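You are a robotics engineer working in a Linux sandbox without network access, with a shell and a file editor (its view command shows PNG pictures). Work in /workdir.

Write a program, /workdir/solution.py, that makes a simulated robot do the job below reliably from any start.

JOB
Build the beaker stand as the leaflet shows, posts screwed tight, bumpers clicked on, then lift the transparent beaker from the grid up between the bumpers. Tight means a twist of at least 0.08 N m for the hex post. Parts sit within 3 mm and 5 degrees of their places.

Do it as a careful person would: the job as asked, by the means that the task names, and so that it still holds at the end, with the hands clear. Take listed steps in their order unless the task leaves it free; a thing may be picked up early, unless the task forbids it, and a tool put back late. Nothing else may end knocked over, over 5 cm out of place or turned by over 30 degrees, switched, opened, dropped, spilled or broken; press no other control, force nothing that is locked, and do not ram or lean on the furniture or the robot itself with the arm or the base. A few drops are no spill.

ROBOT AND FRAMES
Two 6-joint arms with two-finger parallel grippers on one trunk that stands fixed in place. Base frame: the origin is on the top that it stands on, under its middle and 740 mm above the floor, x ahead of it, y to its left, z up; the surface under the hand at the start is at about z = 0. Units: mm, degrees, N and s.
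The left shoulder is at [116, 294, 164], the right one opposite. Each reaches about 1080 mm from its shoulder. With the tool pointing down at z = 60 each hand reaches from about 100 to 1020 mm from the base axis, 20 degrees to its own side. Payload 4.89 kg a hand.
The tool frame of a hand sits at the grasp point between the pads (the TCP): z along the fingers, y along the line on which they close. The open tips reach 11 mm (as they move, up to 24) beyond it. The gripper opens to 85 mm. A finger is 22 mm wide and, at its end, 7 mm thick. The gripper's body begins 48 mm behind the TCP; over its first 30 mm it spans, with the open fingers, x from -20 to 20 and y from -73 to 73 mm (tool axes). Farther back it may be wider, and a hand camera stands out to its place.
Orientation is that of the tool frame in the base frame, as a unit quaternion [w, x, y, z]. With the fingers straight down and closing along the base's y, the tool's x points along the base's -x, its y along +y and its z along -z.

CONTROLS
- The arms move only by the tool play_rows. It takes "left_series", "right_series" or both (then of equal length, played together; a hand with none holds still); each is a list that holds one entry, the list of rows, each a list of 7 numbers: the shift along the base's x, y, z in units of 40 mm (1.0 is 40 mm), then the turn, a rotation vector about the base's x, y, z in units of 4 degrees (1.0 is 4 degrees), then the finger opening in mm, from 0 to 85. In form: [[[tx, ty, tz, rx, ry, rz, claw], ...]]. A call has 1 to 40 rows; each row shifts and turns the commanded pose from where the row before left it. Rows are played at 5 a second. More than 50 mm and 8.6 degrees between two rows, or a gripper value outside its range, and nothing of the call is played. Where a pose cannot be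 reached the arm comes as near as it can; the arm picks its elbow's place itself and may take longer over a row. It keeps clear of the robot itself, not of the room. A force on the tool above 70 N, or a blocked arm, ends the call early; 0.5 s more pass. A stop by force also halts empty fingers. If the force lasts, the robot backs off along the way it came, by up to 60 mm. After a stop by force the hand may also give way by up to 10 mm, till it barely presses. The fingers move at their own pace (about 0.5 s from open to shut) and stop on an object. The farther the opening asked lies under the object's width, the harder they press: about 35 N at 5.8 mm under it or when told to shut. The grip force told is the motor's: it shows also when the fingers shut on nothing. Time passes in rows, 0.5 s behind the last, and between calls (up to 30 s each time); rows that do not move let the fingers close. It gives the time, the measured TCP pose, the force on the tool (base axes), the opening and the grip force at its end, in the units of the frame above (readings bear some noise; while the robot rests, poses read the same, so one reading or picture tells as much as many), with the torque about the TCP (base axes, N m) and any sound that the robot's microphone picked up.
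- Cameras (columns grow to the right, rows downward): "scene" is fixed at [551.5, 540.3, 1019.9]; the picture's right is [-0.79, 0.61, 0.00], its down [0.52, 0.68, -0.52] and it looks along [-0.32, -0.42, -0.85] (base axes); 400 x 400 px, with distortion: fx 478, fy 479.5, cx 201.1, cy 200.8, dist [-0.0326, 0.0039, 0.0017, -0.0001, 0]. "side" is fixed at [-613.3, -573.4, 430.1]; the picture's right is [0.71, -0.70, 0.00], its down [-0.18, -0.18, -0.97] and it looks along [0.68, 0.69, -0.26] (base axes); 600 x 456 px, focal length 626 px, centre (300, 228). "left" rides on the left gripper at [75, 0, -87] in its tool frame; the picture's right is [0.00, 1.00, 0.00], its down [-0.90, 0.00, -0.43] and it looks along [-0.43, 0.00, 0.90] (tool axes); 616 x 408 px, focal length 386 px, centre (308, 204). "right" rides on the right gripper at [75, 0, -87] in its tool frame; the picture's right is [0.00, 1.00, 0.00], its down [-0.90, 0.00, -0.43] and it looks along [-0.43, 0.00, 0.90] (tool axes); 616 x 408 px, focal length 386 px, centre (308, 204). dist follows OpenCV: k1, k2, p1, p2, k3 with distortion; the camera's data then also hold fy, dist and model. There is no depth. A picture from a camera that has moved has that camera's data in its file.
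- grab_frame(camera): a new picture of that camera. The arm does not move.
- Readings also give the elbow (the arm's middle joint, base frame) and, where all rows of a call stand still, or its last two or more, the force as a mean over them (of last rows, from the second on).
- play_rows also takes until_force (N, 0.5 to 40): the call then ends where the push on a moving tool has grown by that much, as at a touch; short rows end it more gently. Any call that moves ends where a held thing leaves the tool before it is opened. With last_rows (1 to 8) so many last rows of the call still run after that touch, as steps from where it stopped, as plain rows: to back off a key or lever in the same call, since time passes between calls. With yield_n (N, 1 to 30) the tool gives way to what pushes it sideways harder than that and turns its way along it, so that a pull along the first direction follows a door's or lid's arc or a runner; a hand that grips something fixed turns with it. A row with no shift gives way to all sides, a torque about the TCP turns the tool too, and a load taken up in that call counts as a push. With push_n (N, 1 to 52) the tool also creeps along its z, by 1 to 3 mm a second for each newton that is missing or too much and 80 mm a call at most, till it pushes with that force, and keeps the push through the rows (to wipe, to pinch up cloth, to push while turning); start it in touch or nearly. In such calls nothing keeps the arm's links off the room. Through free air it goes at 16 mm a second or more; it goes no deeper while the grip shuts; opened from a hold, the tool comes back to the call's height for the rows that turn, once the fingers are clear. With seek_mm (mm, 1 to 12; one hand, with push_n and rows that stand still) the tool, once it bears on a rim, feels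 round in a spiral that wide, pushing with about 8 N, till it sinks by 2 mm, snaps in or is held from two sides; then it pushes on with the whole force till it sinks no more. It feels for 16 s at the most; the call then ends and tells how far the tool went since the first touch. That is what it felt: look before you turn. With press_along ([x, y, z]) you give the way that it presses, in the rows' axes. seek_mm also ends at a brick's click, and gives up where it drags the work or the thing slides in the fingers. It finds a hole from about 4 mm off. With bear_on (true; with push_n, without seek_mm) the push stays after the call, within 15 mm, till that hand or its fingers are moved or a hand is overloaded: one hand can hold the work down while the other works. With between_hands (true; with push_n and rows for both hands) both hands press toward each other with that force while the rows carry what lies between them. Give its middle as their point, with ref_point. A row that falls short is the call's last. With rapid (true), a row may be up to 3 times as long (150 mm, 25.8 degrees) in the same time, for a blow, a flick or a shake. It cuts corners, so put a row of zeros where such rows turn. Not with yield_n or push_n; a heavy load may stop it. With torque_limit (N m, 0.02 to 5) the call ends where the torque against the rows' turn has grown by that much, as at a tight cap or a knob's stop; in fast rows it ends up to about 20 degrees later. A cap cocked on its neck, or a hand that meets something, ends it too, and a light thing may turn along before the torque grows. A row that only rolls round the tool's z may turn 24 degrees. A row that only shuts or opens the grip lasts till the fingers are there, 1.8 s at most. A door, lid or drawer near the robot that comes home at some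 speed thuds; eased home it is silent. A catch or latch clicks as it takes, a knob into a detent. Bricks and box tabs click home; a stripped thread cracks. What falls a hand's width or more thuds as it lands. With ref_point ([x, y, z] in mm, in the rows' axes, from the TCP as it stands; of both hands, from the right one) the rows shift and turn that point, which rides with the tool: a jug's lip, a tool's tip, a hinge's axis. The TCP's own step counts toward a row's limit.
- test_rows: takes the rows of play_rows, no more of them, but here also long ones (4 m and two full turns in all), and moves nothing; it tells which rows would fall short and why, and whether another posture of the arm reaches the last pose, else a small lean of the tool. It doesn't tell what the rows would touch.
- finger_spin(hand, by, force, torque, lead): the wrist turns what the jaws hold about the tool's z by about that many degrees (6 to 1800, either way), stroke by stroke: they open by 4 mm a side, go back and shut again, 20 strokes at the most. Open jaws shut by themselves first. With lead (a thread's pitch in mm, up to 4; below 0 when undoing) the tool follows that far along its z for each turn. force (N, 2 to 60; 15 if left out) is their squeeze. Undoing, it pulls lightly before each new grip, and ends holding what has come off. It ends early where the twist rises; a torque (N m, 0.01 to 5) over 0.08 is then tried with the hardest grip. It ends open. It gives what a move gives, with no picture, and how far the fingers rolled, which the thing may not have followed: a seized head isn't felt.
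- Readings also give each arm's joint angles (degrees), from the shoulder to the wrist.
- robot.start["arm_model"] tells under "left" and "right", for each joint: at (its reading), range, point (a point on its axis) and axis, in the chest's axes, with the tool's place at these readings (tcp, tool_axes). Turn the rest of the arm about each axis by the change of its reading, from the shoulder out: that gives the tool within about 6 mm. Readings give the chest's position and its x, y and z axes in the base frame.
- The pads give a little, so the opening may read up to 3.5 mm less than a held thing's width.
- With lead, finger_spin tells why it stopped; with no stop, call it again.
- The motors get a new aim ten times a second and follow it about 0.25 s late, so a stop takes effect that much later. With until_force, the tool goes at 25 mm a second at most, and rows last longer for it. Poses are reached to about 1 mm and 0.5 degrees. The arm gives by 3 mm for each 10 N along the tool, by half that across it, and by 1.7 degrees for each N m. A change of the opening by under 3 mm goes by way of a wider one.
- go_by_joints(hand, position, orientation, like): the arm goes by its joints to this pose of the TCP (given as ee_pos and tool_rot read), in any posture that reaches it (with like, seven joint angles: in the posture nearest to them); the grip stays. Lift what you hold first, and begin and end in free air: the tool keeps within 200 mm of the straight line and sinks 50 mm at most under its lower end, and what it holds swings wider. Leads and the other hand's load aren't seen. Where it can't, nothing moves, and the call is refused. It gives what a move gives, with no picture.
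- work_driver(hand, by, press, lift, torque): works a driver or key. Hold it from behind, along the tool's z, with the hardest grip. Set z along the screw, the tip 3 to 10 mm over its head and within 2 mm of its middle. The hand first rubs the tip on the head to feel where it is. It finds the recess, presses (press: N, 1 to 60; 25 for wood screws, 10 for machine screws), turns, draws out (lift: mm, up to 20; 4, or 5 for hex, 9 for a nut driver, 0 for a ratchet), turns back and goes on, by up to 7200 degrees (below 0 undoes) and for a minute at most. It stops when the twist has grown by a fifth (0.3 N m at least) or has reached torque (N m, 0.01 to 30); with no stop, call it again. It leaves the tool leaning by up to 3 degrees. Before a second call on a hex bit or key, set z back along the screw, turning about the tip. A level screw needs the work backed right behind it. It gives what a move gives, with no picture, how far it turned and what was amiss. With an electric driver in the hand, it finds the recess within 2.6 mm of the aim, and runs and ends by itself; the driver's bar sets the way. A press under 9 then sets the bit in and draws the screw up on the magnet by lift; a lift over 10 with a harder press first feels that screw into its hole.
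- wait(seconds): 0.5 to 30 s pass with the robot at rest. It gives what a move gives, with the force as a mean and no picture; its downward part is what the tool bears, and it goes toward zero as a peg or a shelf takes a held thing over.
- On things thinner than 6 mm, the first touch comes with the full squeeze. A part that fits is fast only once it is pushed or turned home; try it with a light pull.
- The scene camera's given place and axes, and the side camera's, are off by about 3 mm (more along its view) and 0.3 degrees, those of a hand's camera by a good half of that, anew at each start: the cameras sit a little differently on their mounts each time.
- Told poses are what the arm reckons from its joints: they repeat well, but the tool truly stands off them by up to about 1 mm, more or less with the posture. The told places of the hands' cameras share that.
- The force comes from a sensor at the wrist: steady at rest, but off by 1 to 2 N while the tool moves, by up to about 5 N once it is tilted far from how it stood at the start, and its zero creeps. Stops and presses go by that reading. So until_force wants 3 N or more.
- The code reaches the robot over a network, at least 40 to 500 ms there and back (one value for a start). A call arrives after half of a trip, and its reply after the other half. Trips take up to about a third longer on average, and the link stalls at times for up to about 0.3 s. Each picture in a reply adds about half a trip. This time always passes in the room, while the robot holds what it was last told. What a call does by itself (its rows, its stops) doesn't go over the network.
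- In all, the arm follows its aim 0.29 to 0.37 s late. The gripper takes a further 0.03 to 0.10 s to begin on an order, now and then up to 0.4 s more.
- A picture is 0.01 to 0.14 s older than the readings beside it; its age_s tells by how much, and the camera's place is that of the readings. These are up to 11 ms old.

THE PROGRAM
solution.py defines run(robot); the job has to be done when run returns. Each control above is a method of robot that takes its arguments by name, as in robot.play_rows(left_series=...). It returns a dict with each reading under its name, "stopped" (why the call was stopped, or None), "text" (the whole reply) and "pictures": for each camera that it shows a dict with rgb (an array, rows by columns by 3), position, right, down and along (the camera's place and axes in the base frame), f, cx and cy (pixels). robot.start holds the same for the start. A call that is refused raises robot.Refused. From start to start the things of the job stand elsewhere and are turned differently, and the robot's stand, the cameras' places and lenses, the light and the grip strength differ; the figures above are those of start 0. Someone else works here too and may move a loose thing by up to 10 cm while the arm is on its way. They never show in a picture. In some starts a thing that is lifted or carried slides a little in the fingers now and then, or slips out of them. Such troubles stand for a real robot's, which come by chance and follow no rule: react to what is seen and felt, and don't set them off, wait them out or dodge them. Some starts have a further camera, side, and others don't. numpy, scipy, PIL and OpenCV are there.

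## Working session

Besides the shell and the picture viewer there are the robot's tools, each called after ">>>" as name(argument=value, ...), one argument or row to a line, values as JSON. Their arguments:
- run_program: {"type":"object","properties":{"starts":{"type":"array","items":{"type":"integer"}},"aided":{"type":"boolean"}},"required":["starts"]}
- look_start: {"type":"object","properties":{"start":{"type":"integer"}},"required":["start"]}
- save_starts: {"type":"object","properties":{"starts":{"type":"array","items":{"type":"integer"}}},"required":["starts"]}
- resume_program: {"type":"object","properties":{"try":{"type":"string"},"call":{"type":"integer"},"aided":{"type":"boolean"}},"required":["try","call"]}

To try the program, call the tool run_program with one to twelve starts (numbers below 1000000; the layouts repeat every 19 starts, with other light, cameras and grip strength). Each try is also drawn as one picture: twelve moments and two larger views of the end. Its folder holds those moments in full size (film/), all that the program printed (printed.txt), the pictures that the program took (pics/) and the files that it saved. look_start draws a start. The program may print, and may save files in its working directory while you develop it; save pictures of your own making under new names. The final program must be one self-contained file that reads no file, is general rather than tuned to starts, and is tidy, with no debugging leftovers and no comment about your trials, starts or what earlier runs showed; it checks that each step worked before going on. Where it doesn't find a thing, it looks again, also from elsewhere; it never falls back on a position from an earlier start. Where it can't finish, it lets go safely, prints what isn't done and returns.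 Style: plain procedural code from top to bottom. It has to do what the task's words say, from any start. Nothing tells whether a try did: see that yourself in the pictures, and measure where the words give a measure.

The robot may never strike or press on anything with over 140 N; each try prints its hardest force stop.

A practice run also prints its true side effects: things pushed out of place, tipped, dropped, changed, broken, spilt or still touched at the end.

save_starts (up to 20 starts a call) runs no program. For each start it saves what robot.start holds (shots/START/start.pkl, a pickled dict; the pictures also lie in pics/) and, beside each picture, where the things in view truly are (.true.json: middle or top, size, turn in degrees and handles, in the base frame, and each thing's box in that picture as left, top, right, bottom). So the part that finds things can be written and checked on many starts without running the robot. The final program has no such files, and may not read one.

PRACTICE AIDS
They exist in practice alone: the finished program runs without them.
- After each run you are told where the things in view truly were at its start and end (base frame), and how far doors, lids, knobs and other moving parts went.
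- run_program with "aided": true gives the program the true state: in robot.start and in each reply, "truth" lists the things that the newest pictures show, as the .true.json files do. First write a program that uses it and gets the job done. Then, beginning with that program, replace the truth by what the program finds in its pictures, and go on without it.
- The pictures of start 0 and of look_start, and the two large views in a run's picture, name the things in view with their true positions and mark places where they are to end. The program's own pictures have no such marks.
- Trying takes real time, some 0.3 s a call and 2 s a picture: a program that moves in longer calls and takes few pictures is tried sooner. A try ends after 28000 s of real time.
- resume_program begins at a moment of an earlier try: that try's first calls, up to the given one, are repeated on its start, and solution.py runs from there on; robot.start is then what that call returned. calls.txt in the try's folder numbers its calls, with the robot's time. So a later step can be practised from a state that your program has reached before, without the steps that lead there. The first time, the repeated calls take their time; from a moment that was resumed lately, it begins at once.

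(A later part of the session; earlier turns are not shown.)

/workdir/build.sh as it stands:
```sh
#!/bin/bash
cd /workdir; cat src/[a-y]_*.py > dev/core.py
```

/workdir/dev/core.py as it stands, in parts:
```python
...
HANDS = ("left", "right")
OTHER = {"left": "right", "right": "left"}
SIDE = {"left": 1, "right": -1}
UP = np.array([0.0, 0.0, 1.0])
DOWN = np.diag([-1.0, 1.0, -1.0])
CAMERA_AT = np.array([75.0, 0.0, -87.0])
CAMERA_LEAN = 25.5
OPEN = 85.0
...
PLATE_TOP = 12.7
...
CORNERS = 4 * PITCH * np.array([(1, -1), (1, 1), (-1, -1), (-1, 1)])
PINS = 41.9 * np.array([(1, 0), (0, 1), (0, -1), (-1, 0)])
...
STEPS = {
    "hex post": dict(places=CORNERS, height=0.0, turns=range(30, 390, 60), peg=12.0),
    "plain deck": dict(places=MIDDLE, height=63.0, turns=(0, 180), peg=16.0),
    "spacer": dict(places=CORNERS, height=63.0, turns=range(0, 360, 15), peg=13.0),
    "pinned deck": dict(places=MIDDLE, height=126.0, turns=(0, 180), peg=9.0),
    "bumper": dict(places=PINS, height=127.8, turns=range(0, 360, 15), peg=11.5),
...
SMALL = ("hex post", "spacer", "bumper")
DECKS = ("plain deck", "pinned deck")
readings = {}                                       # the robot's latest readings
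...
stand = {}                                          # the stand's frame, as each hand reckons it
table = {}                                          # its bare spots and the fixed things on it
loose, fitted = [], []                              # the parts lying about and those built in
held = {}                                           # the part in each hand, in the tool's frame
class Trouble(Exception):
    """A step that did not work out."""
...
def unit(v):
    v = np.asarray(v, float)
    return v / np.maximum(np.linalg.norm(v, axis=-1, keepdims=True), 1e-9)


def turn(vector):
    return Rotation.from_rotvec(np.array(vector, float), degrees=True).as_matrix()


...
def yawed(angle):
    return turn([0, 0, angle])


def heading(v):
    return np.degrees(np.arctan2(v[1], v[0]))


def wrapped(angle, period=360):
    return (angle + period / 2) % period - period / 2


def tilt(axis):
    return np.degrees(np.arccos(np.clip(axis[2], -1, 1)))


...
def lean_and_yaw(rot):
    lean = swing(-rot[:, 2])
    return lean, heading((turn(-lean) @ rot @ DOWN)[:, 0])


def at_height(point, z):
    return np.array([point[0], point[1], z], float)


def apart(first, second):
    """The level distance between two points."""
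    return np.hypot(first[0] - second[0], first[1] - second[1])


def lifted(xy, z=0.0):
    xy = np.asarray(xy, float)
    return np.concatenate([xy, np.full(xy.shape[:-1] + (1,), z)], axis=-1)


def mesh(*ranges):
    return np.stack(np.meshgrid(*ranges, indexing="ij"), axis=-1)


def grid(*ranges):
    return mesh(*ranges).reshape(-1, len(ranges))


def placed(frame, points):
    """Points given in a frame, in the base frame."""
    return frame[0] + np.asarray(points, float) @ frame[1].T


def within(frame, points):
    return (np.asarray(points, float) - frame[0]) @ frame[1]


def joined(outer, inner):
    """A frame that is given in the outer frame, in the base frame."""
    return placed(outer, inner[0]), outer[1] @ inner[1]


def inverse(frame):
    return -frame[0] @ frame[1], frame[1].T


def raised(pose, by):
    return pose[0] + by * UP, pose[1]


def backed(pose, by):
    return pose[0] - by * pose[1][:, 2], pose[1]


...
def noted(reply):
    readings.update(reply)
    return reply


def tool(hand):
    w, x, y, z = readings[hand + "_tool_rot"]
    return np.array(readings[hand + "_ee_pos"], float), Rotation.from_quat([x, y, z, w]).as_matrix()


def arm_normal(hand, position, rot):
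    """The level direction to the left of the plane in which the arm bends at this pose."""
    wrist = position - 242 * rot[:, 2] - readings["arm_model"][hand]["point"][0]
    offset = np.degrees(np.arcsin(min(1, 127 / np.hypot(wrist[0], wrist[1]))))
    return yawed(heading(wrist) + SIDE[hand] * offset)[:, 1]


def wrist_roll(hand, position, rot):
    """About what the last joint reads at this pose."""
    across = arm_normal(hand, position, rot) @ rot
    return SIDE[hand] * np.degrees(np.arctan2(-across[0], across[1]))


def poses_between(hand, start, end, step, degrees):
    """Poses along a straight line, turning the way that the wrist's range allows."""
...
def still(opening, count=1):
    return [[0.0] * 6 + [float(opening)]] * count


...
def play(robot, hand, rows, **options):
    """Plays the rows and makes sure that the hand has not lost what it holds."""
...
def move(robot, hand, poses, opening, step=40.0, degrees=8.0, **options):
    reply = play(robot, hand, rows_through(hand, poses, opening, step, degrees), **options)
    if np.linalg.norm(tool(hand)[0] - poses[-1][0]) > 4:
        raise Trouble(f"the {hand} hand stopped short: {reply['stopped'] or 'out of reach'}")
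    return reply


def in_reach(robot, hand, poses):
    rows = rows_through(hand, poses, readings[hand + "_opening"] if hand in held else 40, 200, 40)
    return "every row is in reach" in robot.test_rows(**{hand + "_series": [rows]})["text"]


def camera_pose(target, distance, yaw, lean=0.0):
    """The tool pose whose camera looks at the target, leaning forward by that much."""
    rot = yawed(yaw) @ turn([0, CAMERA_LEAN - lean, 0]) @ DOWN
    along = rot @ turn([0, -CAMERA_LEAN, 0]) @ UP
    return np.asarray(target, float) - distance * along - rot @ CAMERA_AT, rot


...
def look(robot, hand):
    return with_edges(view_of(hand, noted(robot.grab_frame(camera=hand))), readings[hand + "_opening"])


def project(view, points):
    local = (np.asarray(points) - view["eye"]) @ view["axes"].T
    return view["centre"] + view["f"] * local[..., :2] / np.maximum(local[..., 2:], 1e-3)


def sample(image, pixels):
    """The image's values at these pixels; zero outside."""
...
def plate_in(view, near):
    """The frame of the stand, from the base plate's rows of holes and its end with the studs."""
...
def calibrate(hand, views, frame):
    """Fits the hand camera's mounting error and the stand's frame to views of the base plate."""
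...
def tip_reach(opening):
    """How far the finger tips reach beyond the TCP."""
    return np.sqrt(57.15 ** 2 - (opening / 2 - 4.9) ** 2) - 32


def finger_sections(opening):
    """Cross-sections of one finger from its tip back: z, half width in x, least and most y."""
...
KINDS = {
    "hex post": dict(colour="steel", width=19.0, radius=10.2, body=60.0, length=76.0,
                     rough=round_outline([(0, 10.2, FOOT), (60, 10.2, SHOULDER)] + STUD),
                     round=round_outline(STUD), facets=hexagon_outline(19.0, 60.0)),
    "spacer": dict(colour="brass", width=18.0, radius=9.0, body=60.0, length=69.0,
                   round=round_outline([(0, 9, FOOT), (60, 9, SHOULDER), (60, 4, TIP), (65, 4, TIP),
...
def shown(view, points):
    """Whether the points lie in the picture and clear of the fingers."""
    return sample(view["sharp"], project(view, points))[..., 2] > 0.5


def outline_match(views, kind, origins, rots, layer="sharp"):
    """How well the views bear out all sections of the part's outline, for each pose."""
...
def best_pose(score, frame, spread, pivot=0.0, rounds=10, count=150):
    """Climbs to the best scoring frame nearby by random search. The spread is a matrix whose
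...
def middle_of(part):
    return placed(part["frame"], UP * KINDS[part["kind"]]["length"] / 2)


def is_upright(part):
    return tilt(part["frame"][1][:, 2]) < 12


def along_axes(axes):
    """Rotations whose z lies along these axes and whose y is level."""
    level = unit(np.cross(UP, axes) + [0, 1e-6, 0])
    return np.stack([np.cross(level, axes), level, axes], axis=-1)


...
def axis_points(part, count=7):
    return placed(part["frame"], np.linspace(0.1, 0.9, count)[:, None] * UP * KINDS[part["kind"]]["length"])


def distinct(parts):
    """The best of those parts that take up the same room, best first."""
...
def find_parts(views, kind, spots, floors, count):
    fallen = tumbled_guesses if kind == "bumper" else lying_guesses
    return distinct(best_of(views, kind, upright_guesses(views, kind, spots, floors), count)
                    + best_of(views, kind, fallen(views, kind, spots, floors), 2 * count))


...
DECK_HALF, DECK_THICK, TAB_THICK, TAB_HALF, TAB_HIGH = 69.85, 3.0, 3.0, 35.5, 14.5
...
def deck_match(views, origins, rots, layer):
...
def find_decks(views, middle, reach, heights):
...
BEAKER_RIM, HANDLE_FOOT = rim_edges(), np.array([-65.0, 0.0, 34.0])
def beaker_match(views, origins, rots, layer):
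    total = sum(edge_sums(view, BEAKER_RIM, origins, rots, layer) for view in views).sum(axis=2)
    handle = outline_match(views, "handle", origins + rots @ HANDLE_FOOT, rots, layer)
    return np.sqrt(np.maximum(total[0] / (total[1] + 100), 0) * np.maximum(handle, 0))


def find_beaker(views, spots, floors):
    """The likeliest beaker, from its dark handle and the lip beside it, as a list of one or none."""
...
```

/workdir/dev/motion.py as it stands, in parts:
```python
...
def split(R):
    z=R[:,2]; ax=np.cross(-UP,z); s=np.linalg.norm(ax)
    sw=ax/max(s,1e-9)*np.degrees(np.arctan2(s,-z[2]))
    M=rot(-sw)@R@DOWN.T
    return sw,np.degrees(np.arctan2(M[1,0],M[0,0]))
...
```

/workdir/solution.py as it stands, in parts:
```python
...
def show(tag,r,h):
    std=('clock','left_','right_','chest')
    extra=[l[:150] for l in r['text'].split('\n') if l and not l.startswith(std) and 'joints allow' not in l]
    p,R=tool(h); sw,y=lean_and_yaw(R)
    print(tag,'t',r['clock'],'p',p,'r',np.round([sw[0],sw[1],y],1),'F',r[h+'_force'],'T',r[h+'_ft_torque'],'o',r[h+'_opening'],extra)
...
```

```bash
cd /workdir && cat > src/h_room.py <<'E'


# ------------------------------------------------------- room for the hands

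def drum(radius, low, high, step=5.0):
    """Points on the side and the top of an upright cylinder."""
    def ring(r):
        angles = np.linspace(0, 2 * np.pi, int(2 * np.pi * r / step) + 1, endpoint=False)
        return r * np.column_stack([np.cos(angles), np.sin(angles)])

    side = [lifted(ring(radius), z) for z in np.linspace(low, high, int((high - low) / step) + 2)]
    return np.vstack(side + [lifted(ring(r), high) for r in np.arange(0, radius - 1, step)])


def block(*spans, step=6.0):
    return grid(*(np.linspace(low, high, int(np.ceil((high - low) / step)) + 1) for low, high in spans))


# Level faces are drawn this much too low, since finger tips may come closer to them.
FLOOR_GRACE = 3.0
DECK_BULK = np.vstack([block((-70, 70), (-70, 70), (-FLOOR_GRACE, -FLOOR_GRACE))]
                      + [block((x, x), (-TAB_HALF, TAB_HALF), (0, TAB_HIGH)) for x in (-68.5, 68.5)])
BULK = {
    "hex post": np.vstack([drum(10.5, 0, 60), drum(4, 60, 76)]),
    "spacer": np.vstack([drum(9, 0, 60), drum(4, 60, 69)]),
    "bumper": drum(8.2, 0, 21),
    "plain deck": DECK_BULK,
    "pinned deck": np.vstack([DECK_BULK] + [drum(3, 0, 13) + pin for pin in lifted(PINS)]),
    "beaker": np.vstack([drum(39, 0, 82), drum(10, 0, 48) + HANDLE_FOOT]),
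}
PLATE_BULK = np.vstack([block((-83, 83), (-197, 83), (-FLOOR_GRACE, -FLOOR_GRACE)),
                        block((-33, 33), (-195, -130), (0, 18))]
                       + [drum(3, 0, 12) + corner for corner in lifted(CORNERS)])
ROBOT_BULK = np.vstack([drum(52, 0, 100, 8), drum(28, 100, 500, 12)]
                       + [drum(82, 0, 240, 12) + (60, y, 0) for y in (-420, 420)])


def bulk(part):
    return placed(part["frame"], BULK[part["kind"]])


def obstacles(but=None):
    """Points on all that is known to stand on the table."""
    plate = [placed(frame, PLATE_BULK) for frame in stand.values()][:1]
    return np.vstack([ROBOT_BULK, table.get("fixed", ROBOT_BULK[:1])] + plate
                     + [bulk(part) for part in loose + fitted if part is not but])


def outside(*excesses):
    """The distance to a box or cylinder, from how far a point exceeds each of its bounds."""
    return np.sqrt(sum(np.maximum(each, 0) ** 2 for each in excesses)) + np.minimum(np.max(excesses, axis=0), 0)


def hand_gap(hand, pose, opening, points):
    """How near the fingers, gripper, camera and wrist come to the points and to the table."""
    depths, halves, _, outers = np.array(finger_sections(opening)[::-1]).T
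    wrist = pose[0] - 242 * pose[1][:, 2]
    across = arm_normal(hand, *pose)
    bend = wrist - 100 * unit(np.cross(pose[1][:, 2], across))
    balls = [(placed(pose, (80, 0, -97)), 30), (placed(pose, (45, 0, -120)), 28),
             (wrist, 58), (bend, 58), (bend + SIDE[hand] * 127 * across, 62)]
    lowest = min(placed(pose, grid((-11, 11), (-outers[-1], outers[-1]), depths[-1:]))[:, 2].min(),
                 *(middle[2] - radius for middle, radius in balls))
    points = points[points[:, 2] > lowest - 30]
    x, y, z = within(pose, points[np.linalg.norm(points - pose[0], axis=1) < 190]).T
    jaws = outside(np.abs(x) - np.interp(z, depths, halves), np.abs(y) - np.interp(z, depths, outers),
                   np.maximum(z - depths[-1], depths[0] - z))
    body = outside(np.hypot(x, y) - 40, z - depths[0])
    gaps = [np.linalg.norm(points[points[:, 2] > middle[2] - radius - 30] - middle, axis=1).min(initial=99) - radius
            if (points[:, 2] > middle[2] - radius - 30).any() else 30 for middle, radius in balls]
    return min(lowest + FLOOR_GRACE, jaws.min(initial=30), body.min(initial=30), *gaps)


def way_gap(hand, poses, opening, points, tree):
    """How near the hand and its load come to the points, and to the height of loose parts."""
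    gap = 30.0
    for start, end in zip(poses, poses[1:]):
        for pose in poses_between(hand, start, end, 25, 12):
            gap = min(gap, hand_gap(hand, pose, opening, points))
            lowest = placed(pose, 25 * UP)[2]
            if hand in held:
                load = placed(joined(pose, held[hand]["frame"]), BULK[held[hand]["kind"]][::3])
                gap = min(gap, tree.query(load, distance_upper_bound=30)[0].min())
                lowest = min(lowest, load[:, 2].min())
            if apart(start[0], end[0]) > 20:
                gap = min(gap, lowest - 80)
    return gap


def route(hand, end, opening):
    """The lowest way up, across and down to the pose that keeps clear of everything."""
    start, points = tool(hand), obstacles()
    tree, best = cKDTree(points), (-np.inf, None)
    for z in np.arange(0, 300, 25) + max(start[0][2], end[0][2]):
        first, last = (at_height(start[0], z), start[1]), (at_height(end[0], z), end[1])
        middle = at_height(stand[hand][0] if hand in stand else start[0], z)
        for via in ([], [(last[0], first[1])], [(first[0], last[1])], [(middle, first[1]), (middle, last[1])]):
            way = [first, *via, last]
            if all(abs(wrist_roll(hand, *pose)) < 170 for pose in via):
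                gap = way_gap(hand, way, opening, points, tree)
                if gap >= 18:
                    return way + [end]
                best = max(best, (gap - z / 100 - len(via) / 10, way + [end]), key=lambda option: option[0])
        if z > 400:
            break
    return best[1]


def travel(robot, hand, end, opening):
    gentle = hand in held and held[hand]["kind"] not in SMALL
    return move(robot, hand, route(hand, end, opening), 0 if hand in held else opening,
                *((15, 4) if gentle else (40, 8)))


def park(robot, hand):
    pose = np.array([380.0, SIDE[hand] * 600, 380.0]), DOWN
    if np.linalg.norm(tool(hand)[0] - pose[0]) > 10:
        height = max(380.0, tool(hand)[0][2])
        move(robot, hand, [(at_height(tool(hand)[0], height), tool(hand)[1]), pose], readings[hand + "_opening"])


def best_hold(robot, hand, options, openings, points):
    """Of the options (pose, cost), the pose that the hand can come down to and rise from with
    the most room; None if there is none."""
    rated = []
    for pose, cost in options:
        roll = wrist_roll(hand, *pose)
        if abs(roll) < 165:
            near = points[np.linalg.norm(points - pose[0], axis=1) < 420]
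            gap = min(hand_gap(hand, pose, opening, near) for opening in openings)
            if gap > 3:
                gap = min(gap, *(hand_gap(hand, raised(pose, by), openings[0], near) for by in (25, 50, 80)))
            if gap > 3:
                rated.append((min(gap, 14) - cost - abs(roll) / 100, pose))
    rated.sort(key=lambda option: -option[0])
    return next((pose for _, pose in rated[:12] if in_reach(robot, hand, [raised(pose, 90), pose])), None)
E
cat > src/i_look.py <<'E'


# ------------------------------------------------------------ taking stock

SURE = {"hex post": 0.2, "spacer": 0.2, "bumper": 0.25, "plain deck": 0.24, "pinned deck": 0.24, "beaker": 0.18}


def find_stand(robot):
    """Finds the base plate and sets each hand's camera and reckoning by it."""
    for x, y in ((380, -40), (320, 40), (320, -140), (440, 40), (440, -140), (380, 180), (380, -260)):
        travel(robot, "left", camera_pose([x, y, 0], 420, 0), OPEN)
        frame = plate_in(look(robot, "left"), (x - 50, y))
        if frame is not None:
            break
    else:
        raise Trouble("the base plate is nowhere to be seen")
    for hand in HANDS:
        park(robot, OTHER[hand])
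        views = []
        for yaw, lean in ((0, 0), (80, 0), (-80, 0), (-80, 25), (0, 25), (80, 25)):
            travel(robot, hand, camera_pose(placed(frame, [0, -10, 0]), 265, yaw, lean), OPEN)
            views.append(look(robot, hand))
        calibrate(hand, views, frame)


def is_missing(kind):
    return len(STEPS[kind]["places"]) - sum(part["kind"] == kind for part in fitted)


def floors_near(middle, reach):
    """The heights of the faces that a part may rest on."""
    decks = [part["frame"][0] for part in loose + fitted if part["kind"] in DECKS]
    return [0.0, 6.0, PLATE_TOP] + [deck[2] for deck in decks if apart(deck, middle) < min(reach, 100) + 70]


def map_table(views):
    """Notes where the table is bare, and raises a bank where something large stands beyond the
    stand: leaning back if it is pale like the leaflet, upright like a bin if it is not."""
    cells = lifted(mesh(np.arange(100, 800, 8.0), np.arange(-700, 700, 8.0)))
    green, pale = (np.array([sample(view["colours"][name], project(view, cells)) for view in views])
                   for name in ("table", "steel"))
    seen = (green[..., 1] > 0.9).sum(axis=0)
    table["bare"] = cells[(green[..., 0].sum(axis=0) > 0.6 * seen) & (seen > 0)]
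    table["taken"] = cells[(green[..., 0].sum(axis=0) <= 0.6 * seen) | (seen == 0)]
    covered = (seen > 0) & (green[..., 0].max(axis=0) < 0.5) & (cells[..., 0] > stand["left"][0][0] + 115)
    for deck in loose:
        if deck["kind"] in DECKS:
            covered &= np.abs(within(deck["frame"], cells)[..., :2]).max(axis=-1) > 85
    covered = cv2.morphologyEx(covered.astype(np.uint8), cv2.MORPH_OPEN, np.ones((5, 9), np.uint8))
    count, labels = cv2.connectedComponents(covered)
    points = [ROBOT_BULK[:1]]
    for label in range(1, count):
        own = labels == label
        depth = 8.0 * np.cumsum(own, axis=0)
        if pale[..., 0].sum(axis=0)[own].sum() > 0.5 * seen[own].sum():
            points.append((cells + np.minimum(1.75 * depth, 270)[..., None] * UP)[own & (depth < 200)])
        else:
            points += [cells[own & (depth < 120)] + z * UP for z in range(10, 140, 20)]
    table["fixed"] = np.vstack(points)


def take_stock(views, middle, reach):
    """Replaces what is known of the loose parts within reach of the middle by what the views show."""
    def is_near(part):
        return apart(middle_of(part) if part["kind"] in SMALL else part["frame"][0], middle) < reach

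    spots = grid(*(np.arange(at - reach, at + reach, 2.5) for at in middle[:2]))
    spots = spots[(np.linalg.norm(spots - middle[:2], axis=1) < reach + 15) & (spots[:, 0] > 20)]
    spots = spots[np.any([shown(view, lifted(spots, 20)) for view in views], axis=0)]
    found = []
    if any(is_missing(kind) for kind in DECKS):
        heights = [18.0] + [PLATE_TOP + 63 * k for k in (1, 2) if apart(middle, stand["left"][0]) < reach + 70]
        found += find_decks(views, middle, reach + 100, heights)
    if is_missing("beaker"):
        found += find_beaker(views, spots, (0, PLATE_TOP, 31, PLATE_TOP + 126))
    for kind in SMALL:
        if is_missing(kind):
            found += find_parts(views, kind, spots, floors_near(middle, reach), 10 if reach > 300 else 5)
    loose[:] = [part for part in loose if not is_near(part)]
    built = cKDTree(np.vstack([ROBOT_BULK] + [bulk(part) for part in fitted]))
    for part in sorted(found, key=lambda part: (part["kind"] in SMALL, -part["score"])):
        if part["score"] > SURE[part["kind"]] and is_missing(part["kind"]) and is_near(part):
            others = [bulk(other) for other in loose if other["kind"] != "beaker" or part["kind"] == "beaker"]
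            if part["kind"] not in SMALL:
                loose[:] = [other for other in loose if other["kind"] != part["kind"]
                            or other["score"] > part["score"] + 0.1] + [part]
            elif np.median(built.query(axis_points(part))[0]) > 11.5 or (
                    part["frame"][0][2] > 70 and not is_upright(part)):
                loose.append(part)
    loose[:] = [part for part in loose if part["kind"] not in SMALL] + distinct(
        [part for part in loose if part["kind"] in SMALL])


def survey(robot, again=0):
    """Looks over the whole table; each further time from other places and at another angle."""
    views, middle = [], stand["left"][0]
    yaw, lean, shift = ((0, 0, 0), (30, 15, 50), (-30, 15, -30))[again % 3]
    for hand, lanes in (("right", (-170, -340)), ("left", (360, 170, -20))):
        park(robot, OTHER[hand])
        for k, y in enumerate(lanes):
            for x in (170, 330, 490)[::(-1) ** k]:
                pose = camera_pose([x + shift, middle[1] + y + shift, 0], 400, yaw, lean)
                if in_reach(robot, hand, [pose]):
                    travel(robot, hand, pose, OPEN)
                    views.append(look(robot, hand))
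    take_stock(views, middle, 620)
    if "fixed" not in table:
        map_table(views)


def views_around(robot, hand, target, distance, count=3):
    """Pictures of the target from sides as different as the room around it allows."""
    park(robot, OTHER[hand])
    points, options = obstacles(), []
    screens = cKDTree(np.vstack([ROBOT_BULK] + [bulk(part) for part in fitted]))
    for yaw in range(0, 360, 15):
        for further in range(0, 160, 40):
            pose = camera_pose(target, distance + further, yaw, CAMERA_LEAN)
            if abs(wrist_roll(hand, *pose)) < 165 and hand_gap(hand, pose, OPEN, points) > 20:
                sight = np.linspace(target, placed(pose, CAMERA_AT), 60)[8:]
                worth = (1 - further / 300) * (1.0 if screens.query(sight)[0].min() > 9 else 0.1)
                options.append((worth, yaw, pose))
                break
    chosen = []
    while options and len(chosen) < count:
        worth = [each * min([110 - abs(wrapped(yaw)) / 20] + [abs(wrapped(yaw - other)) for other, _ in chosen])
                 for each, yaw, _ in options]
        _, yaw, pose = options.pop(int(np.argmax(worth)))
        if in_reach(robot, hand, [pose]):
            chosen.append((yaw, pose))
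    if len(chosen) < 2:
        raise Trouble(f"the {hand} hand finds no place to look from")
    poses = sorted((pose for _, pose in chosen), key=lambda pose: wrist_roll(hand, *pose))
    views = []
    for pose in poses[::-1 if wrist_roll(hand, *tool(hand)) > 0 else 1]:
        travel(robot, hand, pose, OPEN)
        views.append(look(robot, hand))
    return views


def match(views, kind, origins, rots, layer):
    if kind in DECKS:
        return deck_match(views, origins, rots, layer)
    if kind == "beaker":
        return beaker_match(views, origins, rots, layer)
    return outline_match(views, kind, origins, rots, layer)


def resighted(views, part, spread, pivot=0.0):
    """The part where the views show it best, after changes like the rows of the spread."""
    frame, _ = best_pose(lambda o, r: match(views, part["kind"], o, r, "soft"), part["frame"], spread, pivot, 6, 100)
    frame, score = best_pose(lambda o, r: match(views, part["kind"], o, r, "sharp"), frame, spread / 3, pivot, 8, 100)
    return dict(part, frame=frame, score=score)
E
cat > src/j_work.py <<'E'


# --------------------------------------------------------------- picking up

WIDTH = {"hex post": 19.0, "spacer": 18.0, "bumper": 16.5, "plain deck": 3.0, "pinned deck": 3.0, "beaker": 20.0}
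LEVEL_SHIFTS = np.eye(6)[[0, 1, 5]]


def centre_of(part):
    return middle_of(part) if part["kind"] in SMALL else placed(part["frame"], 60 * UP * (part["kind"] == "beaker"))


def is_fallen(part):
    return part["kind"] in SMALL and not is_upright(part)


def standing_grips(kind, pad):
    """Tool poses in a small part's frame that take it from its tip, the pads' middle this high."""
    for spin in range(30, 390, 60) if kind == "hex post" else range(0, 360, 15):
        for pitch in (0, -12, 12, -24, 24):
            rot = yawed(spin) @ turn([0, pitch, 0]) @ DOWN
            yield ((pad + abs(pitch) / 6) * UP - 15 * rot[:, 2], rot), abs(pitch) / 4


def grips(part):
    """The tool poses that take hold of the part, each with a cost."""
    kind, frame = part["kind"], part["frame"]
    if kind in DECKS:
        local = [((yawed(side) @ [DECK_HALF - TAB_THICK / 2, along, 26.5], yawed(side + flip) @ DOWN), abs(along) / 4)
                 for side in (0, 180) for flip in (-90, 90) for along in (0, -14, 14)]
    elif kind == "beaker":
        local = [((HANDLE_FOOT + 36 * UP, yawed(flip) @ DOWN), cost) for flip, cost in ((180, 0), (0, 3))]
    elif is_upright(part):
        local = standing_grips(kind, 13.0 if kind == "bumper" else 39.0)
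    else:
        frame, local = (frame[0], along_axes(frame[1][:, 2])), []
        for flip, pitch, roll, deep in grid((0, 180), (0, -15, 15), (0, -12, 12), (6.5, 3.5)):
            rot = yawed(roll) @ turn([0, 90 + pitch, 0]) @ yawed(flip)
            spot = UP * (-3.5 if kind == "bumper" else 13.0)
            local.append(((spot - (25 - deep) * rot[:, 2], rot), abs(pitch) / 4 + abs(roll) / 4 + 6.5 - deep))
    return [(joined(frame, pose), cost) for pose, cost in local]


def take_hold(robot, hand, part, opening):
    """Shuts the fingers on the part and checks that it is between them."""
    width = play(robot, hand, still(0, 3))[hand + "_opening"]
    if not 0.8 * WIDTH[part["kind"]] - 1 < width < WIDTH[part["kind"]] + 4:
        play(robot, hand, still(opening, 3))
        raise Trouble(f"the fingers did not shut on the {part['kind']}")
    origin, rot = joined(inverse(tool(hand)), part["frame"])
    if part["kind"] in SMALL:
        upright = rot @ along_axes(np.array([0, 0, 1.0]))
        axis = unit(rot[:, 2] * [1, 0, 1])
        origin, rot = origin * [1, 0, 1], turn(np.degrees(np.cross(rot[:, 2], axis))) @ rot
    held[hand] = dict(part, frame=(origin, rot), width=width)


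def pick_up(robot, hand, part):
    kind = part["kind"]
    opening = WIDTH[kind] + 16
    park(robot, OTHER[hand])
    grip = best_hold(robot, hand, grips(part), (opening, WIDTH[kind]), obstacles(but=part))
    if grip is None:
        return False
    travel(robot, hand, raised(grip, 70), opening)
    again = resighted([look(robot, hand)], part, LEVEL_SHIFTS * 1.5, 0 if kind not in SMALL else 30)
    if again["score"] < 0.7 * SURE[kind] or apart(centre_of(again), centre_of(part)) > 5:
        raise Trouble(f"the {kind} is no longer where it was seen")
    grip = grip[0] + centre_of(again) - centre_of(part), grip[1]
    frame = part["frame"][0] + centre_of(again) - centre_of(part), part["frame"][1]
    move(robot, hand, [raised(grip, 65)], opening)
    move(robot, hand, [backed(grip, 25), grip], opening, step=5, until_force=6)
    take_hold(robot, hand, dict(part, frame=frame), opening)
    loose[:] = [other for other in loose if other is not part]
    move(robot, hand, [raised(tool(hand), 25)], 0, step=6)
    return True


def check_hold(robot, hand):
    """Looks at the held part and notes how it has slid in the fingers."""
    pose, part = tool(hand), held[hand]
    view = look(robot, hand)


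def hand_over(robot, hand):
    """Passes a part that was picked up lying to the other hand, which takes it from its tip."""
    taker, kind = OTHER[hand], held[hand]["kind"]
    axis = unit([0, -SIDE[hand], 1])
    own = held[hand]["frame"][1][:, 2]
    rots = [Rotation.align_vectors([axis, (sense, 0, 0)], [own, (0, 1, 0)])[0].as_matrix() for sense in (-1, 1)]
    meeting = np.array([stand[hand][0][0] + 60, 0, 250])
    travel(robot, hand, (meeting, min(rots, key=lambda rot: rot[2, 2])), 0)
    check_hold(robot, hand)
    part = dict(held[hand], frame=joined(tool(hand), held[hand]["frame"]))
    options = [joined(part["frame"], pose) for pose, cost in
               standing_grips(kind, 19.0 if kind == "bumper" else 39.0) if cost == 0]
    grip = max(options, key=lambda pose: pose[1][:, 0] @ tool(hand)[1][:, 2])
    opening = WIDTH[kind] + 16
    move(robot, taker, [raised(backed(grip, 200), 40), backed(grip, 70)], opening)
    again = resighted([look(robot, taker)], part, np.eye(6)[:3] * 1.0, 30)
    grip = grip[0] + again["frame"][0] - part["frame"][0], grip[1]
    move(robot, taker, [backed(grip, 65)], opening)
    move(robot, taker, [grip], opening, step=4, until_force=5)
    take_hold(robot, taker, again, opening)
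    del held[hand]
    play(robot, hand, still(opening, 3))
    move(robot, hand, [backed(tool(hand), 120)], opening, step=15)
    park(robot, hand)
    return taker


def fetch(robot, part):
    """Takes a close look at the part and picks it up. Returns the hand that holds it."""
    kind, spot = part["kind"], centre_of(part)
    first = "left" if spot[1] > (stand["left"][0][1] - 40) / 2 else "right"
    take_stock(views_around(robot, first, spot, 230 if kind in SMALL else 280), spot, 130)
    near = [other for other in loose if other["kind"] == kind and apart(centre_of(other), spot) < 25]
    if not near:
        raise Trouble(f"a closer look shows no {kind} there")
    part = min(near, key=lambda other: apart(centre_of(other), spot))
    for hand in (first, OTHER[first]):
        if pick_up(robot, hand, part):
            return hand_over(robot, hand) if is_fallen(part) else hand
    raise Trouble(f"there is no room to take hold of the {kind}")


# -------------------------------------------------------------- setting down

def lower(robot, hand, distance, opening=0.0):
    """Goes down that far, or until the hand meets something."""
    return play(robot, hand, [[0, 0, -1 / 40, 0, 0, 0, opening]] * int(np.ceil(distance)), until_force=4)


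def let_go(robot, hand):
    opening = held.pop(hand)["width"] + 12
    play(robot, hand, still(opening, 3))
    return opening


def hover_over(robot, hand, goals, height):
    """Carries the held part to that height over one of the goal frames and returns that frame."""
    width = held[hand]["width"]
    poses = [joined(goal, inverse(held[hand]["frame"])) for goal in goals]
    pose = best_hold(robot, hand, [(pose, 0) for pose in poses], (width + 12, width), obstacles())
    if pose is None:
        raise Trouble(f"there is no room to set the {held[hand]['kind']} down")
    travel(robot, hand, raised(pose, height + 12), 0)
    goal = next(goal for goal, each in zip(goals, poses) if each is pose)
    check_hold(robot, hand)
    move(robot, hand, [raised(joined(goal, inverse(held[hand]["frame"])), height)], 0, step=8, degrees=3)
    return goal


def put_aside(robot, hand):
    """Stands the held part on a bare stretch of the table."""
    kind = held[hand]["kind"]
    spots = table["bare"][(table["bare"][:, 0] > 200) & (np.abs(table["bare"][:, 1]) < 450)]
    room = np.minimum(cKDTree(obstacles()[:, :2]).query(spots[:, :2])[0], cKDTree(table["taken"]).query(spots)[0] + 15)
    worth = np.minimum(room, 70 if kind in SMALL else 120) - np.linalg.norm(spots - tool(hand)[0], axis=1) / 30
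    spot = spots[np.argmax(worth)] + DECK_THICK * UP * (kind in DECKS)
    goal = hover_over(robot, hand, [(spot, yawed(angle)) for angle in range(0, 360, 30)], 15)
    lower(robot, hand, 20)
    loose.append(dict(kind=kind, frame=goal, score=1.0))
    opening = let_go(robot, hand)
    move(robot, hand, [raised(tool(hand), 80)], opening, step=15)


def seat(robot, hand, place):
    """Lowers the held part onto its place, feeling for the stud or the pins if it meets their ends."""
    kind = held[hand]["kind"]
    step = STEPS[kind]
    goals = [joined(stand[hand], (lifted(place, step["height"]), yawed(angle))) for angle in step["turns"]]

    def still_to_go():
        return placed(tool(hand), held[hand]["frame"][0])[2] - goal[0][2]

    for _ in range(3):
        goal = hover_over(robot, hand, goals, step["peg"] + 5)
        allowed = 7.0 if kind == "hex post" else 4.0
        heard = lower(robot, hand, step["peg"] + 8)["text"]
        if kind != "beaker" and still_to_go() > allowed:
            heard += play(robot, hand, still(0, 4), push_n=8, press_along=[0, 0, -1])["text"]
        if kind in SMALL and still_to_go() > allowed:
            heard += play(robot, hand, still(0, 3), push_n=8, seek_mm=4, press_along=[0, 0, -1])["text"]
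        if still_to_go() < allowed:
            return goal, "snap" in heard
        move(robot, hand, [raised(tool(hand), 25)], 0, step=8)
    raise Trouble(f"the {kind} does not go down onto its place")


def screw_tight(robot, hand, goal):
    """Turns the hex post that the hand has just set on its stud until the twist rises."""
    foot, axis = joined(tool(hand), held[hand]["frame"])[0], held[hand]["frame"][1][:, 2]
    askew = axis[2] > -0.999 or apart(foot, tool(hand)[0]) > 1.5
    opening = let_go(robot, hand)
    if askew:
        move(robot, hand, [((foot + goal[0]) / 2 + 56 * UP, yawed(lean_and_yaw(tool(hand)[1])[1]) @ DOWN)],
             opening, step=3, degrees=3)
    rolled = 0.0
    for _ in range(3):
        reply = noted(robot.finger_spin(hand=hand, by=1260, force=15, torque=0.15, lead=1.25))
        rolled += abs(float(reply.get("fingers rolled", 0)))
        if "twist" in reply["text"]:
            return rolled > 600
    return False


def press_home(robot, hand, goal):
    """Presses on a bumper's head with shut fingers, until it clicks."""
    top = goal[0] + KINDS["bumper"]["length"] * UP
    rot = yawed(lean_and_yaw(tool(hand)[1])[1]) @ DOWN
    move(robot, hand, [(top + 50 * UP, rot)], readings[hand + "_opening"], step=10)
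    play(robot, hand, still(0, 3))
    move(robot, hand, [(top + 38 * UP, rot)], 0)
    lower(robot, hand, 16)
    play(robot, hand, still(0, 5), push_n=15)
    return tool(hand)[0][2] - tip_reach(0) - top[2] < 2.5


def fit(robot, hand):
    """Builds the held part into the stand."""
    kind = held[hand]["kind"]
    taken = [tuple(part["place"]) for part in fitted if part["kind"] == kind]
    about = cKDTree(np.vstack([ROBOT_BULK] + [bulk(part) for part in loose])[:, :2])
    place = max((place for place in STEPS[kind]["places"] if tuple(place) not in taken),
                key=lambda place: min(about.query(placed(stand[hand], lifted(place))[:2])[0], 50))
    goal, clicked = seat(robot, hand, place)
    if kind == "hex post":
        done = screw_tight(robot, hand, goal)
    else:
        let_go(robot, hand)
        done = kind != "bumper" or clicked or press_home(robot, hand, goal)
    move(robot, hand, [raised(tool(hand), 60)], readings[hand + "_opening"], step=12)
    if not done:
        raise Trouble(f"the {kind} is not fast")
    fitted.append(dict(kind=kind, frame=goal, place=place))


# ------------------------------------------------------------------ the job

def recover(robot):
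    """After a mishap: empties the hands safely, raises them and looks at where they were."""
    for hand in HANDS:
        if hand in held and readings[hand + "_opening"] < 0.6 * held[hand]["width"]:
            del held[hand]
        if hand in held:
            put_aside(robot, hand)
    for hand in HANDS:
        spot = tool(hand)[0]
        if abs(spot[1]) < 590:
            move(robot, hand, [(at_height(spot, max(spot[2], 260)), tool(hand)[1])], readings[hand + "_opening"], step=20)


def next_part(robot, kind):
    """The loose part of this kind to take next: a standing one first, and one close to the stand."""
    for again in range(1, 4):
        parts = sorted((part for part in loose if part["kind"] == kind), key=lambda part: -part["score"])
        if parts:
            return min(parts[:is_missing(kind)],
                       key=lambda part: (is_fallen(part), apart(centre_of(part), stand["left"][0])))
        survey(robot, again)
    raise Trouble(f"no {kind} is to be seen")


def build(robot, kind):
    for _ in range(4 + 3 * is_missing(kind)):
        if not is_missing(kind):
            return
        try:
            fit(robot, fetch(robot, next_part(robot, kind)))
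        except (Trouble, robot.Refused) as trouble:
            print("Trying again:", trouble)
            recover(robot)
    raise Trouble(f"too many tries with the {kind}")


def run(robot):
    noted(robot.start)
    try:
        for hand in HANDS:
            park(robot, hand)
        find_stand(robot)
        survey(robot)
        for kind in STEPS:
            build(robot, kind)
    except (Trouble, robot.Refused) as trouble:
        print("Stopped:", trouble)
    for hand in HANDS:
        park(robot, hand)
    missing = [f"{is_missing(kind)} x {kind}" for kind in STEPS if is_missing(kind)]
    print("Not done: " + ", ".join(missing) if missing else "The stand is built and the beaker stands on it.")
E
cat > dev/hook.py <<'E'


# ======================= dev logging =======================
import pickle, time, sys, traceback
np.set_printoptions(precision=1, suppress=True)
_LOG=[]; _CALLS=[0]; _STACK=[]
def _p(*a): print('[%d]'%_CALLS[0],*a,flush=True)
def _fmt(part):
    f=part['frame']; return '%s %s t%.0f y%.0f s%.2f'%(part['kind'],centre_of(part).round(1),tilt(f[1][:,2]),heading(f[1][:,0]),part.get('score',0))
class _R:
    def __init__(s,r): s.r=r; s.start=r.start; s.Refused=r.Refused
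    def __getattr__(s,n):
        def f(**k):
            _CALLS[0]+=1
            r=getattr(s.r,n)(**k)
            if n=='grab_frame':
                h=k['camera']; pic=dict(r['pictures'][h]); pic['rgb']=cv2.imencode('.jpg',np.asarray(pic['rgb']),[cv2.IMWRITE_JPEG_QUALITY,97,cv2.IMWRITE_JPEG_SAMPLING_FACTOR,cv2.IMWRITE_JPEG_SAMPLING_FACTOR_444])[1]
                _LOG.append(dict(call=_CALLS[0],hand=h,pic=pic,truth=r.get('truth'),stack=list(_STACK),S={a:b for a,b in readings.items() if a not in('pictures','truth','text')},held=dict(held),fitted=list(fitted),loose=list(loose)))
            elif n=='test_rows':
                if 'every row' not in r['text']: _p('  test:',r['text'].replace('\n',' | ')[:150])
            else:
                h='left' if 'left_series' in k or k.get('hand')=='left' else 'right'
                extra=[l[:70] for l in r['text'].split('\n') if l and not l.startswith(('clock','left_','right_','chest')) and 'joints allow' not in l]
                if extra: _p('  ',_STACK[-1:],h[0],r[h+'_ee_pos'],'F',r[h+'_force'],'o',r[h+'_opening'],extra)
            return r
        return f
def _wrap(name,before=None,after=None):
    g=globals()[name]
    def w(*a,**k):
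        _STACK.append(name)
        try:
            if before: before(*a,**k)
            r=g(*a,**k)
            if after: after(r,*a,**k)
            return r
        finally: _STACK.pop()
    globals()[name]=w
def _held(hand):
    f=held[hand]['frame']; return '%s %s ax %s w%.1f'%(held[hand]['kind'],f[0],np.round(f[1][:,2],3).tolist(),held[hand]['width'])
def _tool(hand):
    p,R=tool(hand); l,y=lean_and_yaw(R); return '%s %s lean %s yaw %.0f'%(hand,p,l[:2],y)
def _state(*a,**k):
    _STATES[_CALLS[0]]=pickle.dumps(dict(mount=mount,stand=stand,table=table,loose=loose,fitted=fitted,held=held,arm=readings['arm_model']))
_STATES={}
_wrap('find_stand',None,lambda r,robot:_p('stand',[(h,stand[h][0],round(heading(stand[h][1][:,0]),2)) for h in HANDS]))
_wrap('survey',lambda robot,*a:_p('SURVEY',a))
_wrap('take_stock',None,lambda r,views,middle,reach:_p('stock cpu%.0f'%time.process_time(),'; '.join(_fmt(p) for p in loose if apart(centre_of(p),middle)<reach)))
_wrap('fetch',lambda robot,part:(_state(),_p('FETCH t%.0f'%readings['clock'],_fmt(part))))
_wrap('resighted',None,lambda r,views,part,*a:_p('  resighted',_fmt(r),'moved',centre_of(r)-centre_of(part)))
_wrap('take_hold',None,lambda r,robot,hand,*a:_p('  hold',_tool(hand),_held(hand)))
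_wrap('seat',lambda robot,hand,place:_p('  seat',place),lambda r,robot,hand,place:_p('  seated',_tool(hand),'off',placed(tool(hand),held[hand]['frame'][0])-r[0][0],r[1]))
for _n in ('views_around','pick_up','check_hold','hand_over','put_aside','screw_tight','press_home','recover','lower','hover_over','verify','clear_the_way','set_down'):
    if _n in globals(): _wrap(_n,(lambda n:lambda *a,**k:_p('  '+n))(_n) if _n in('hand_over','put_aside','press_home','recover','verify') else None)
_run=run
def run(robot):
    R=_R(robot)
    try:
        if 'RESUME' in globals():
            st=pickle.loads(RESUME); noted(robot.start); readings['arm_model']=st['arm']; _CALLS[0]=RESUME_AT
            for n in ('mount','stand','table','held'): globals()[n].update(st[n])
            loose[:]=st['loose']; fitted[:]=st['fitted']
            noted(R.wait(seconds=0.5))
            globals()['find_stand']=lambda r:None
            sv=survey
            globals()['survey']=lambda r,*a:sv(r,*a) if a else None
            pk=park; n=[0]
            def park2(r,h):
                n[0]+=1
                if n[0]>2: pk(r,h)
            globals()['park']=park2
        _run(R)
    finally:
        pickle.dump(dict(log=_LOG,mount=mount,stand=stand,table=table,states=_STATES,arm=readings.get('arm_model')),open('log.pkl','wb'))
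        print('cpu %.0f pictures %d calls %d'%(time.process_time(),len(_LOG),_CALLS[0]))
        print('.'*1500)
E
cat > dev.sh <<'E'
#!/bin/bash
# dev.sh [RUN CALL]: solution.py = sources + logging hook (+ saved state to resume from)
cd /workdir; ./build.sh; cat dev/core.py dev/hook.py > solution.py
if [ -n "$1" ]; then python3 - "$1" "$2" <<'P'
import sys,pickle
D=pickle.load(open(f'/workdir/runs/{sys.argv[1]}/log.pkl','rb'))
import zlib,base64
open('/workdir/solution.py','a').write('\nimport zlib,base64\nRESUME=zlib.decompress(base64.b64decode(%r))\nRESUME_AT=%s\n'%(base64.b64encode(zlib.compress(D['states'][int(sys.argv[2])])),sys.argv[2]))
P
fi
python3 -c "import ast;ast.parse(open('/workdir/solution.py').read())" && python3 -c "import runpy;runpy.run_path('/workdir/solution.py')"
E
chmod +x dev.sh; ./dev.sh
```

```text
(no output)
```

>>> run_program(
  starts=[11,6],
  aided=true,
)

```text
start 11: the program crashed; ended at 1 s after 2 calls; force stops 0; side effects: none; picture: runs/014_start11/film.png
truly, at the start (base frame, mm): brass spacer middle [494.0, -13.0, 35.0], turned -84.0 degrees; brass spacer middle [539.0, 68.0, 35.0], turned -77.0 degrees; brass spacer middle [106.0, 201.0, 35.0], turned 1.0 degrees; brass spacer middle [479.0, 50.0, 35.0], turned -131.0 degrees; plain deck middle [404.0, 338.0, 25.0], turned -64.0 degrees; pinned deck middle [435.0, -371.0, 20.0], turned -107.0 degrees; small transparent beaker middle [353.0, -173.0, 72.0], turned 35.0 degrees; hex post middle [286.0, 145.0, 44.0], turned -90.0 degrees; hex post middle [341.0, 145.0, 44.0], turned -90.0 degrees; hex post middle [396.0, 145.0, 44.0], turned -90.0 degrees; hex post middle [451.0, 145.0, 44.0], turned -90.0 degrees; guide bumper middle [190.0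, 26.0, 11.0], turned -79.0 degrees; guide bumper middle [238.0, 26.0, 11.0], turned -115.0 degrees; guide bumper middle [211.0, -84.0, 11.0], turned 94.0 degrees; guide bumper middle [254.0, -187.0, 11.0], turned -81.0 degrees; leaflet middle [674.0, -71.0, 133.0], turned -92.0 degrees
truly, at the end (base frame, mm): brass spacer middle [494.0, -13.0, 35.0], turned -84.0 degrees; brass spacer middle [539.0, 68.0, 35.0], turned -77.0 degrees; brass spacer middle [106.0, 201.0, 35.0], turned 1.0 degrees; brass spacer middle [479.0, 50.0, 35.0], turned -131.0 degrees; plain deck middle [404.0, 338.0, 25.0], turned -64.0 degrees; pinned deck middle [435.0, -371.0, 20.0], turned -107.0 degrees; small transparent beaker middle [353.0, -173.0, 72.0], turned 35.0 degrees; hex post middle [286.0, 145.0, 44.0], turned -90.0 degrees; hex post middle [341.0, 145.0, 44.0], turned -90.0 degrees; hex post middle [396.0, 145.0, 44.0], turned -90.0 degrees; hex post middle [451.0, 145.0, 44.0], turned -90.0 degrees; guide bumper middle [190.0, 26.0, 11.0], turned -79.0 degrees; guide bumper middle [238.0, 26.0, 11.0], turned -115.0 degrees; guide bumper middle [211.0, -84.0, 11.0], turned 94.0 degrees; guide bumper middle [254.0, -187.0, 11.0], turned -81.0 degrees; leaflet middle [674.0, -71.0, 133.0], turned -92.0 degrees
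............................................................................................................................................................................................................................................................................................................................................................................................................................................................................................................................................................................................................................................................................................................................................................................................................................................................................................................................................................................................................................................................................................................................................................................................................................
Traceback (most recent call last):
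  File "solution.py", line 1461, in run
    _run(R)
    ~~~~^^^
  File "solution.py", line 1388, in run
    park(robot, hand)
    ~~~~^^^^^^^^^^^^^
  File "solution.py", line 929, in park
    move(robot, hand, [(at_height(tool(hand)[0], height), tool(hand)[1]), pose], readings[hand + "_opening"])
    ~~~~^^^^^^^^^^^^^^^^^^^^^^^^^^^^^^^^^^^^^^^^^^^^^^^^^^^^^^^^^^^^^^^^^^^^^^^^^^^^^^^^^^^^^^^^^^^^^^^^^^^^^
  File "solution.py", line 208, in move
    reply = play(robot, hand, rows_through(hand, poses, opening, step, degrees), **options)
  File "solution.py", line 199, in play
    reply = noted(robot.play_rows(**{hand + "_series": [rows[first:first + 40]]}, **options))
                  ~~~~~~~~~~~~~~~^^^^^^^^^^^^^^^^^^^^^^^^^^^^^^^^^^^^^^^^^^^^^^^^^^^^^^^^^^^
  File "solution.py", line 1405, in f
    r=getattr(s.r,n)(**k)
Refused: 85.1 is not a number from 0 to 85

start 6: the program crashed; ended at 1 s after 2 calls; force stops 0; side effects: none; picture: runs/014_start6/film.png
truly, at the start (base frame, mm): brass spacer middle [461.0, 32.0, 35.0], turned 145.0 degrees; brass spacer middle [481.0, -104.0, 35.0], turned 6.0 degrees; brass spacer middle [447.0, 207.0, 9.0], turned 2.0 degrees; brass spacer middle [301.0, 56.0, 35.0], turned -8.0 degrees; plain deck middle [242.0, 275.0, 18.0], turned 118.0 degrees; pinned deck middle [417.0, -450.0, 20.0], turned -38.0 degrees; small transparent beaker middle [353.0, -223.0, 72.0], turned 35.0 degrees; hex post middle [286.0, 95.0, 44.0], turned -90.0 degrees; hex post middle [341.0, 95.0, 44.0], turned -90.0 degrees; hex post middle [396.0, 95.0, 44.0], turned -90.0 degrees; hex post middle [451.0, 95.0, 44.0], turned -90.0 degrees; guide bumper middle [224.0, -8.0, 11.0], turned 92.0 degrees; guide bumper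 middle [242.0, -57.0, 11.0], turned -104.0 degrees; guide bumper middle [224.0, -171.0, 11.0], turned 100.0 degrees; guide bumper middle [233.0, -119.0, 11.0], turned -139.0 degrees; tape measure middle [688.0, -470.0, 33.0], turned -65.0 degrees
truly, at the end (base frame, mm): brass spacer middle [461.0, 32.0, 35.0], turned 145.0 degrees; brass spacer middle [481.0, -104.0, 35.0], turned 6.0 degrees; brass spacer middle [447.0, 207.0, 9.0], turned 2.0 degrees; brass spacer middle [301.0, 56.0, 35.0], turned -8.0 degrees; plain deck middle [242.0, 275.0, 18.0], turned 118.0 degrees; pinned deck middle [417.0, -450.0, 20.0], turned -38.0 degrees; small transparent beaker middle [353.0, -223.0, 72.0], turned 35.0 degrees; hex post middle [286.0, 95.0, 44.0], turned -90.0 degrees; hex post middle [341.0, 95.0, 44.0], turned -90.0 degrees; hex post middle [396.0, 95.0, 44.0], turned -90.0 degrees; hex post middle [451.0, 95.0, 44.0], turned -90.0 degrees; guide bumper middle [224.0, -8.0, 11.0], turned 92.0 degrees; guide bumper middle [242.0, -57.0, 11.0], turned -104.0 degrees; guide bumper middle [224.0, -171.0, 11.0], turned 100.0 degrees; guide bumper middle [233.0, -119.0, 11.0], turned -139.0 degrees; tape measure middle [688.0, -470.0, 33.0], turned -65.0 degrees
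............................................................................................................................................................................................................................................................................................................................................................................................................................................................................................................................................................................................................................................................................................................................................................................................................................................................................................................................................................................................................................................................................................................................................................................................................................
Traceback (most recent call last):
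  File "solution.py", line 1461, in run
    _run(R)
    ~~~~^^^
  File "solution.py", line 1388, in run
    park(robot, hand)
    ~~~~^^^^^^^^^^^^^
  File "solution.py", line 929, in park
    move(robot, hand, [(at_height(tool(hand)[0], height), tool(hand)[1]), pose], readings[hand + "_opening"])
    ~~~~^^^^^^^^^^^^^^^^^^^^^^^^^^^^^^^^^^^^^^^^^^^^^^^^^^^^^^^^^^^^^^^^^^^^^^^^^^^^^^^^^^^^^^^^^^^^^^^^^^^^^
  File "solution.py", line 208, in move
    reply = play(robot, hand, rows_through(hand, poses, opening, step, degrees), **options)
  File "solution.py", line 199, in play
    reply = noted(robot.play_rows(**{hand + "_series": [rows[first:first + 40]]}, **options))
                  ~~~~~~~~~~~~~~~^^^^^^^^^^^^^^^^^^^^^^^^^^^^^^^^^^^^^^^^^^^^^^^^^^^^^^^^^^^
  File "solution.py", line 1405, in f
    r=getattr(s.r,n)(**k)
Refused: 85.3 is not a number from 0 to 85
```

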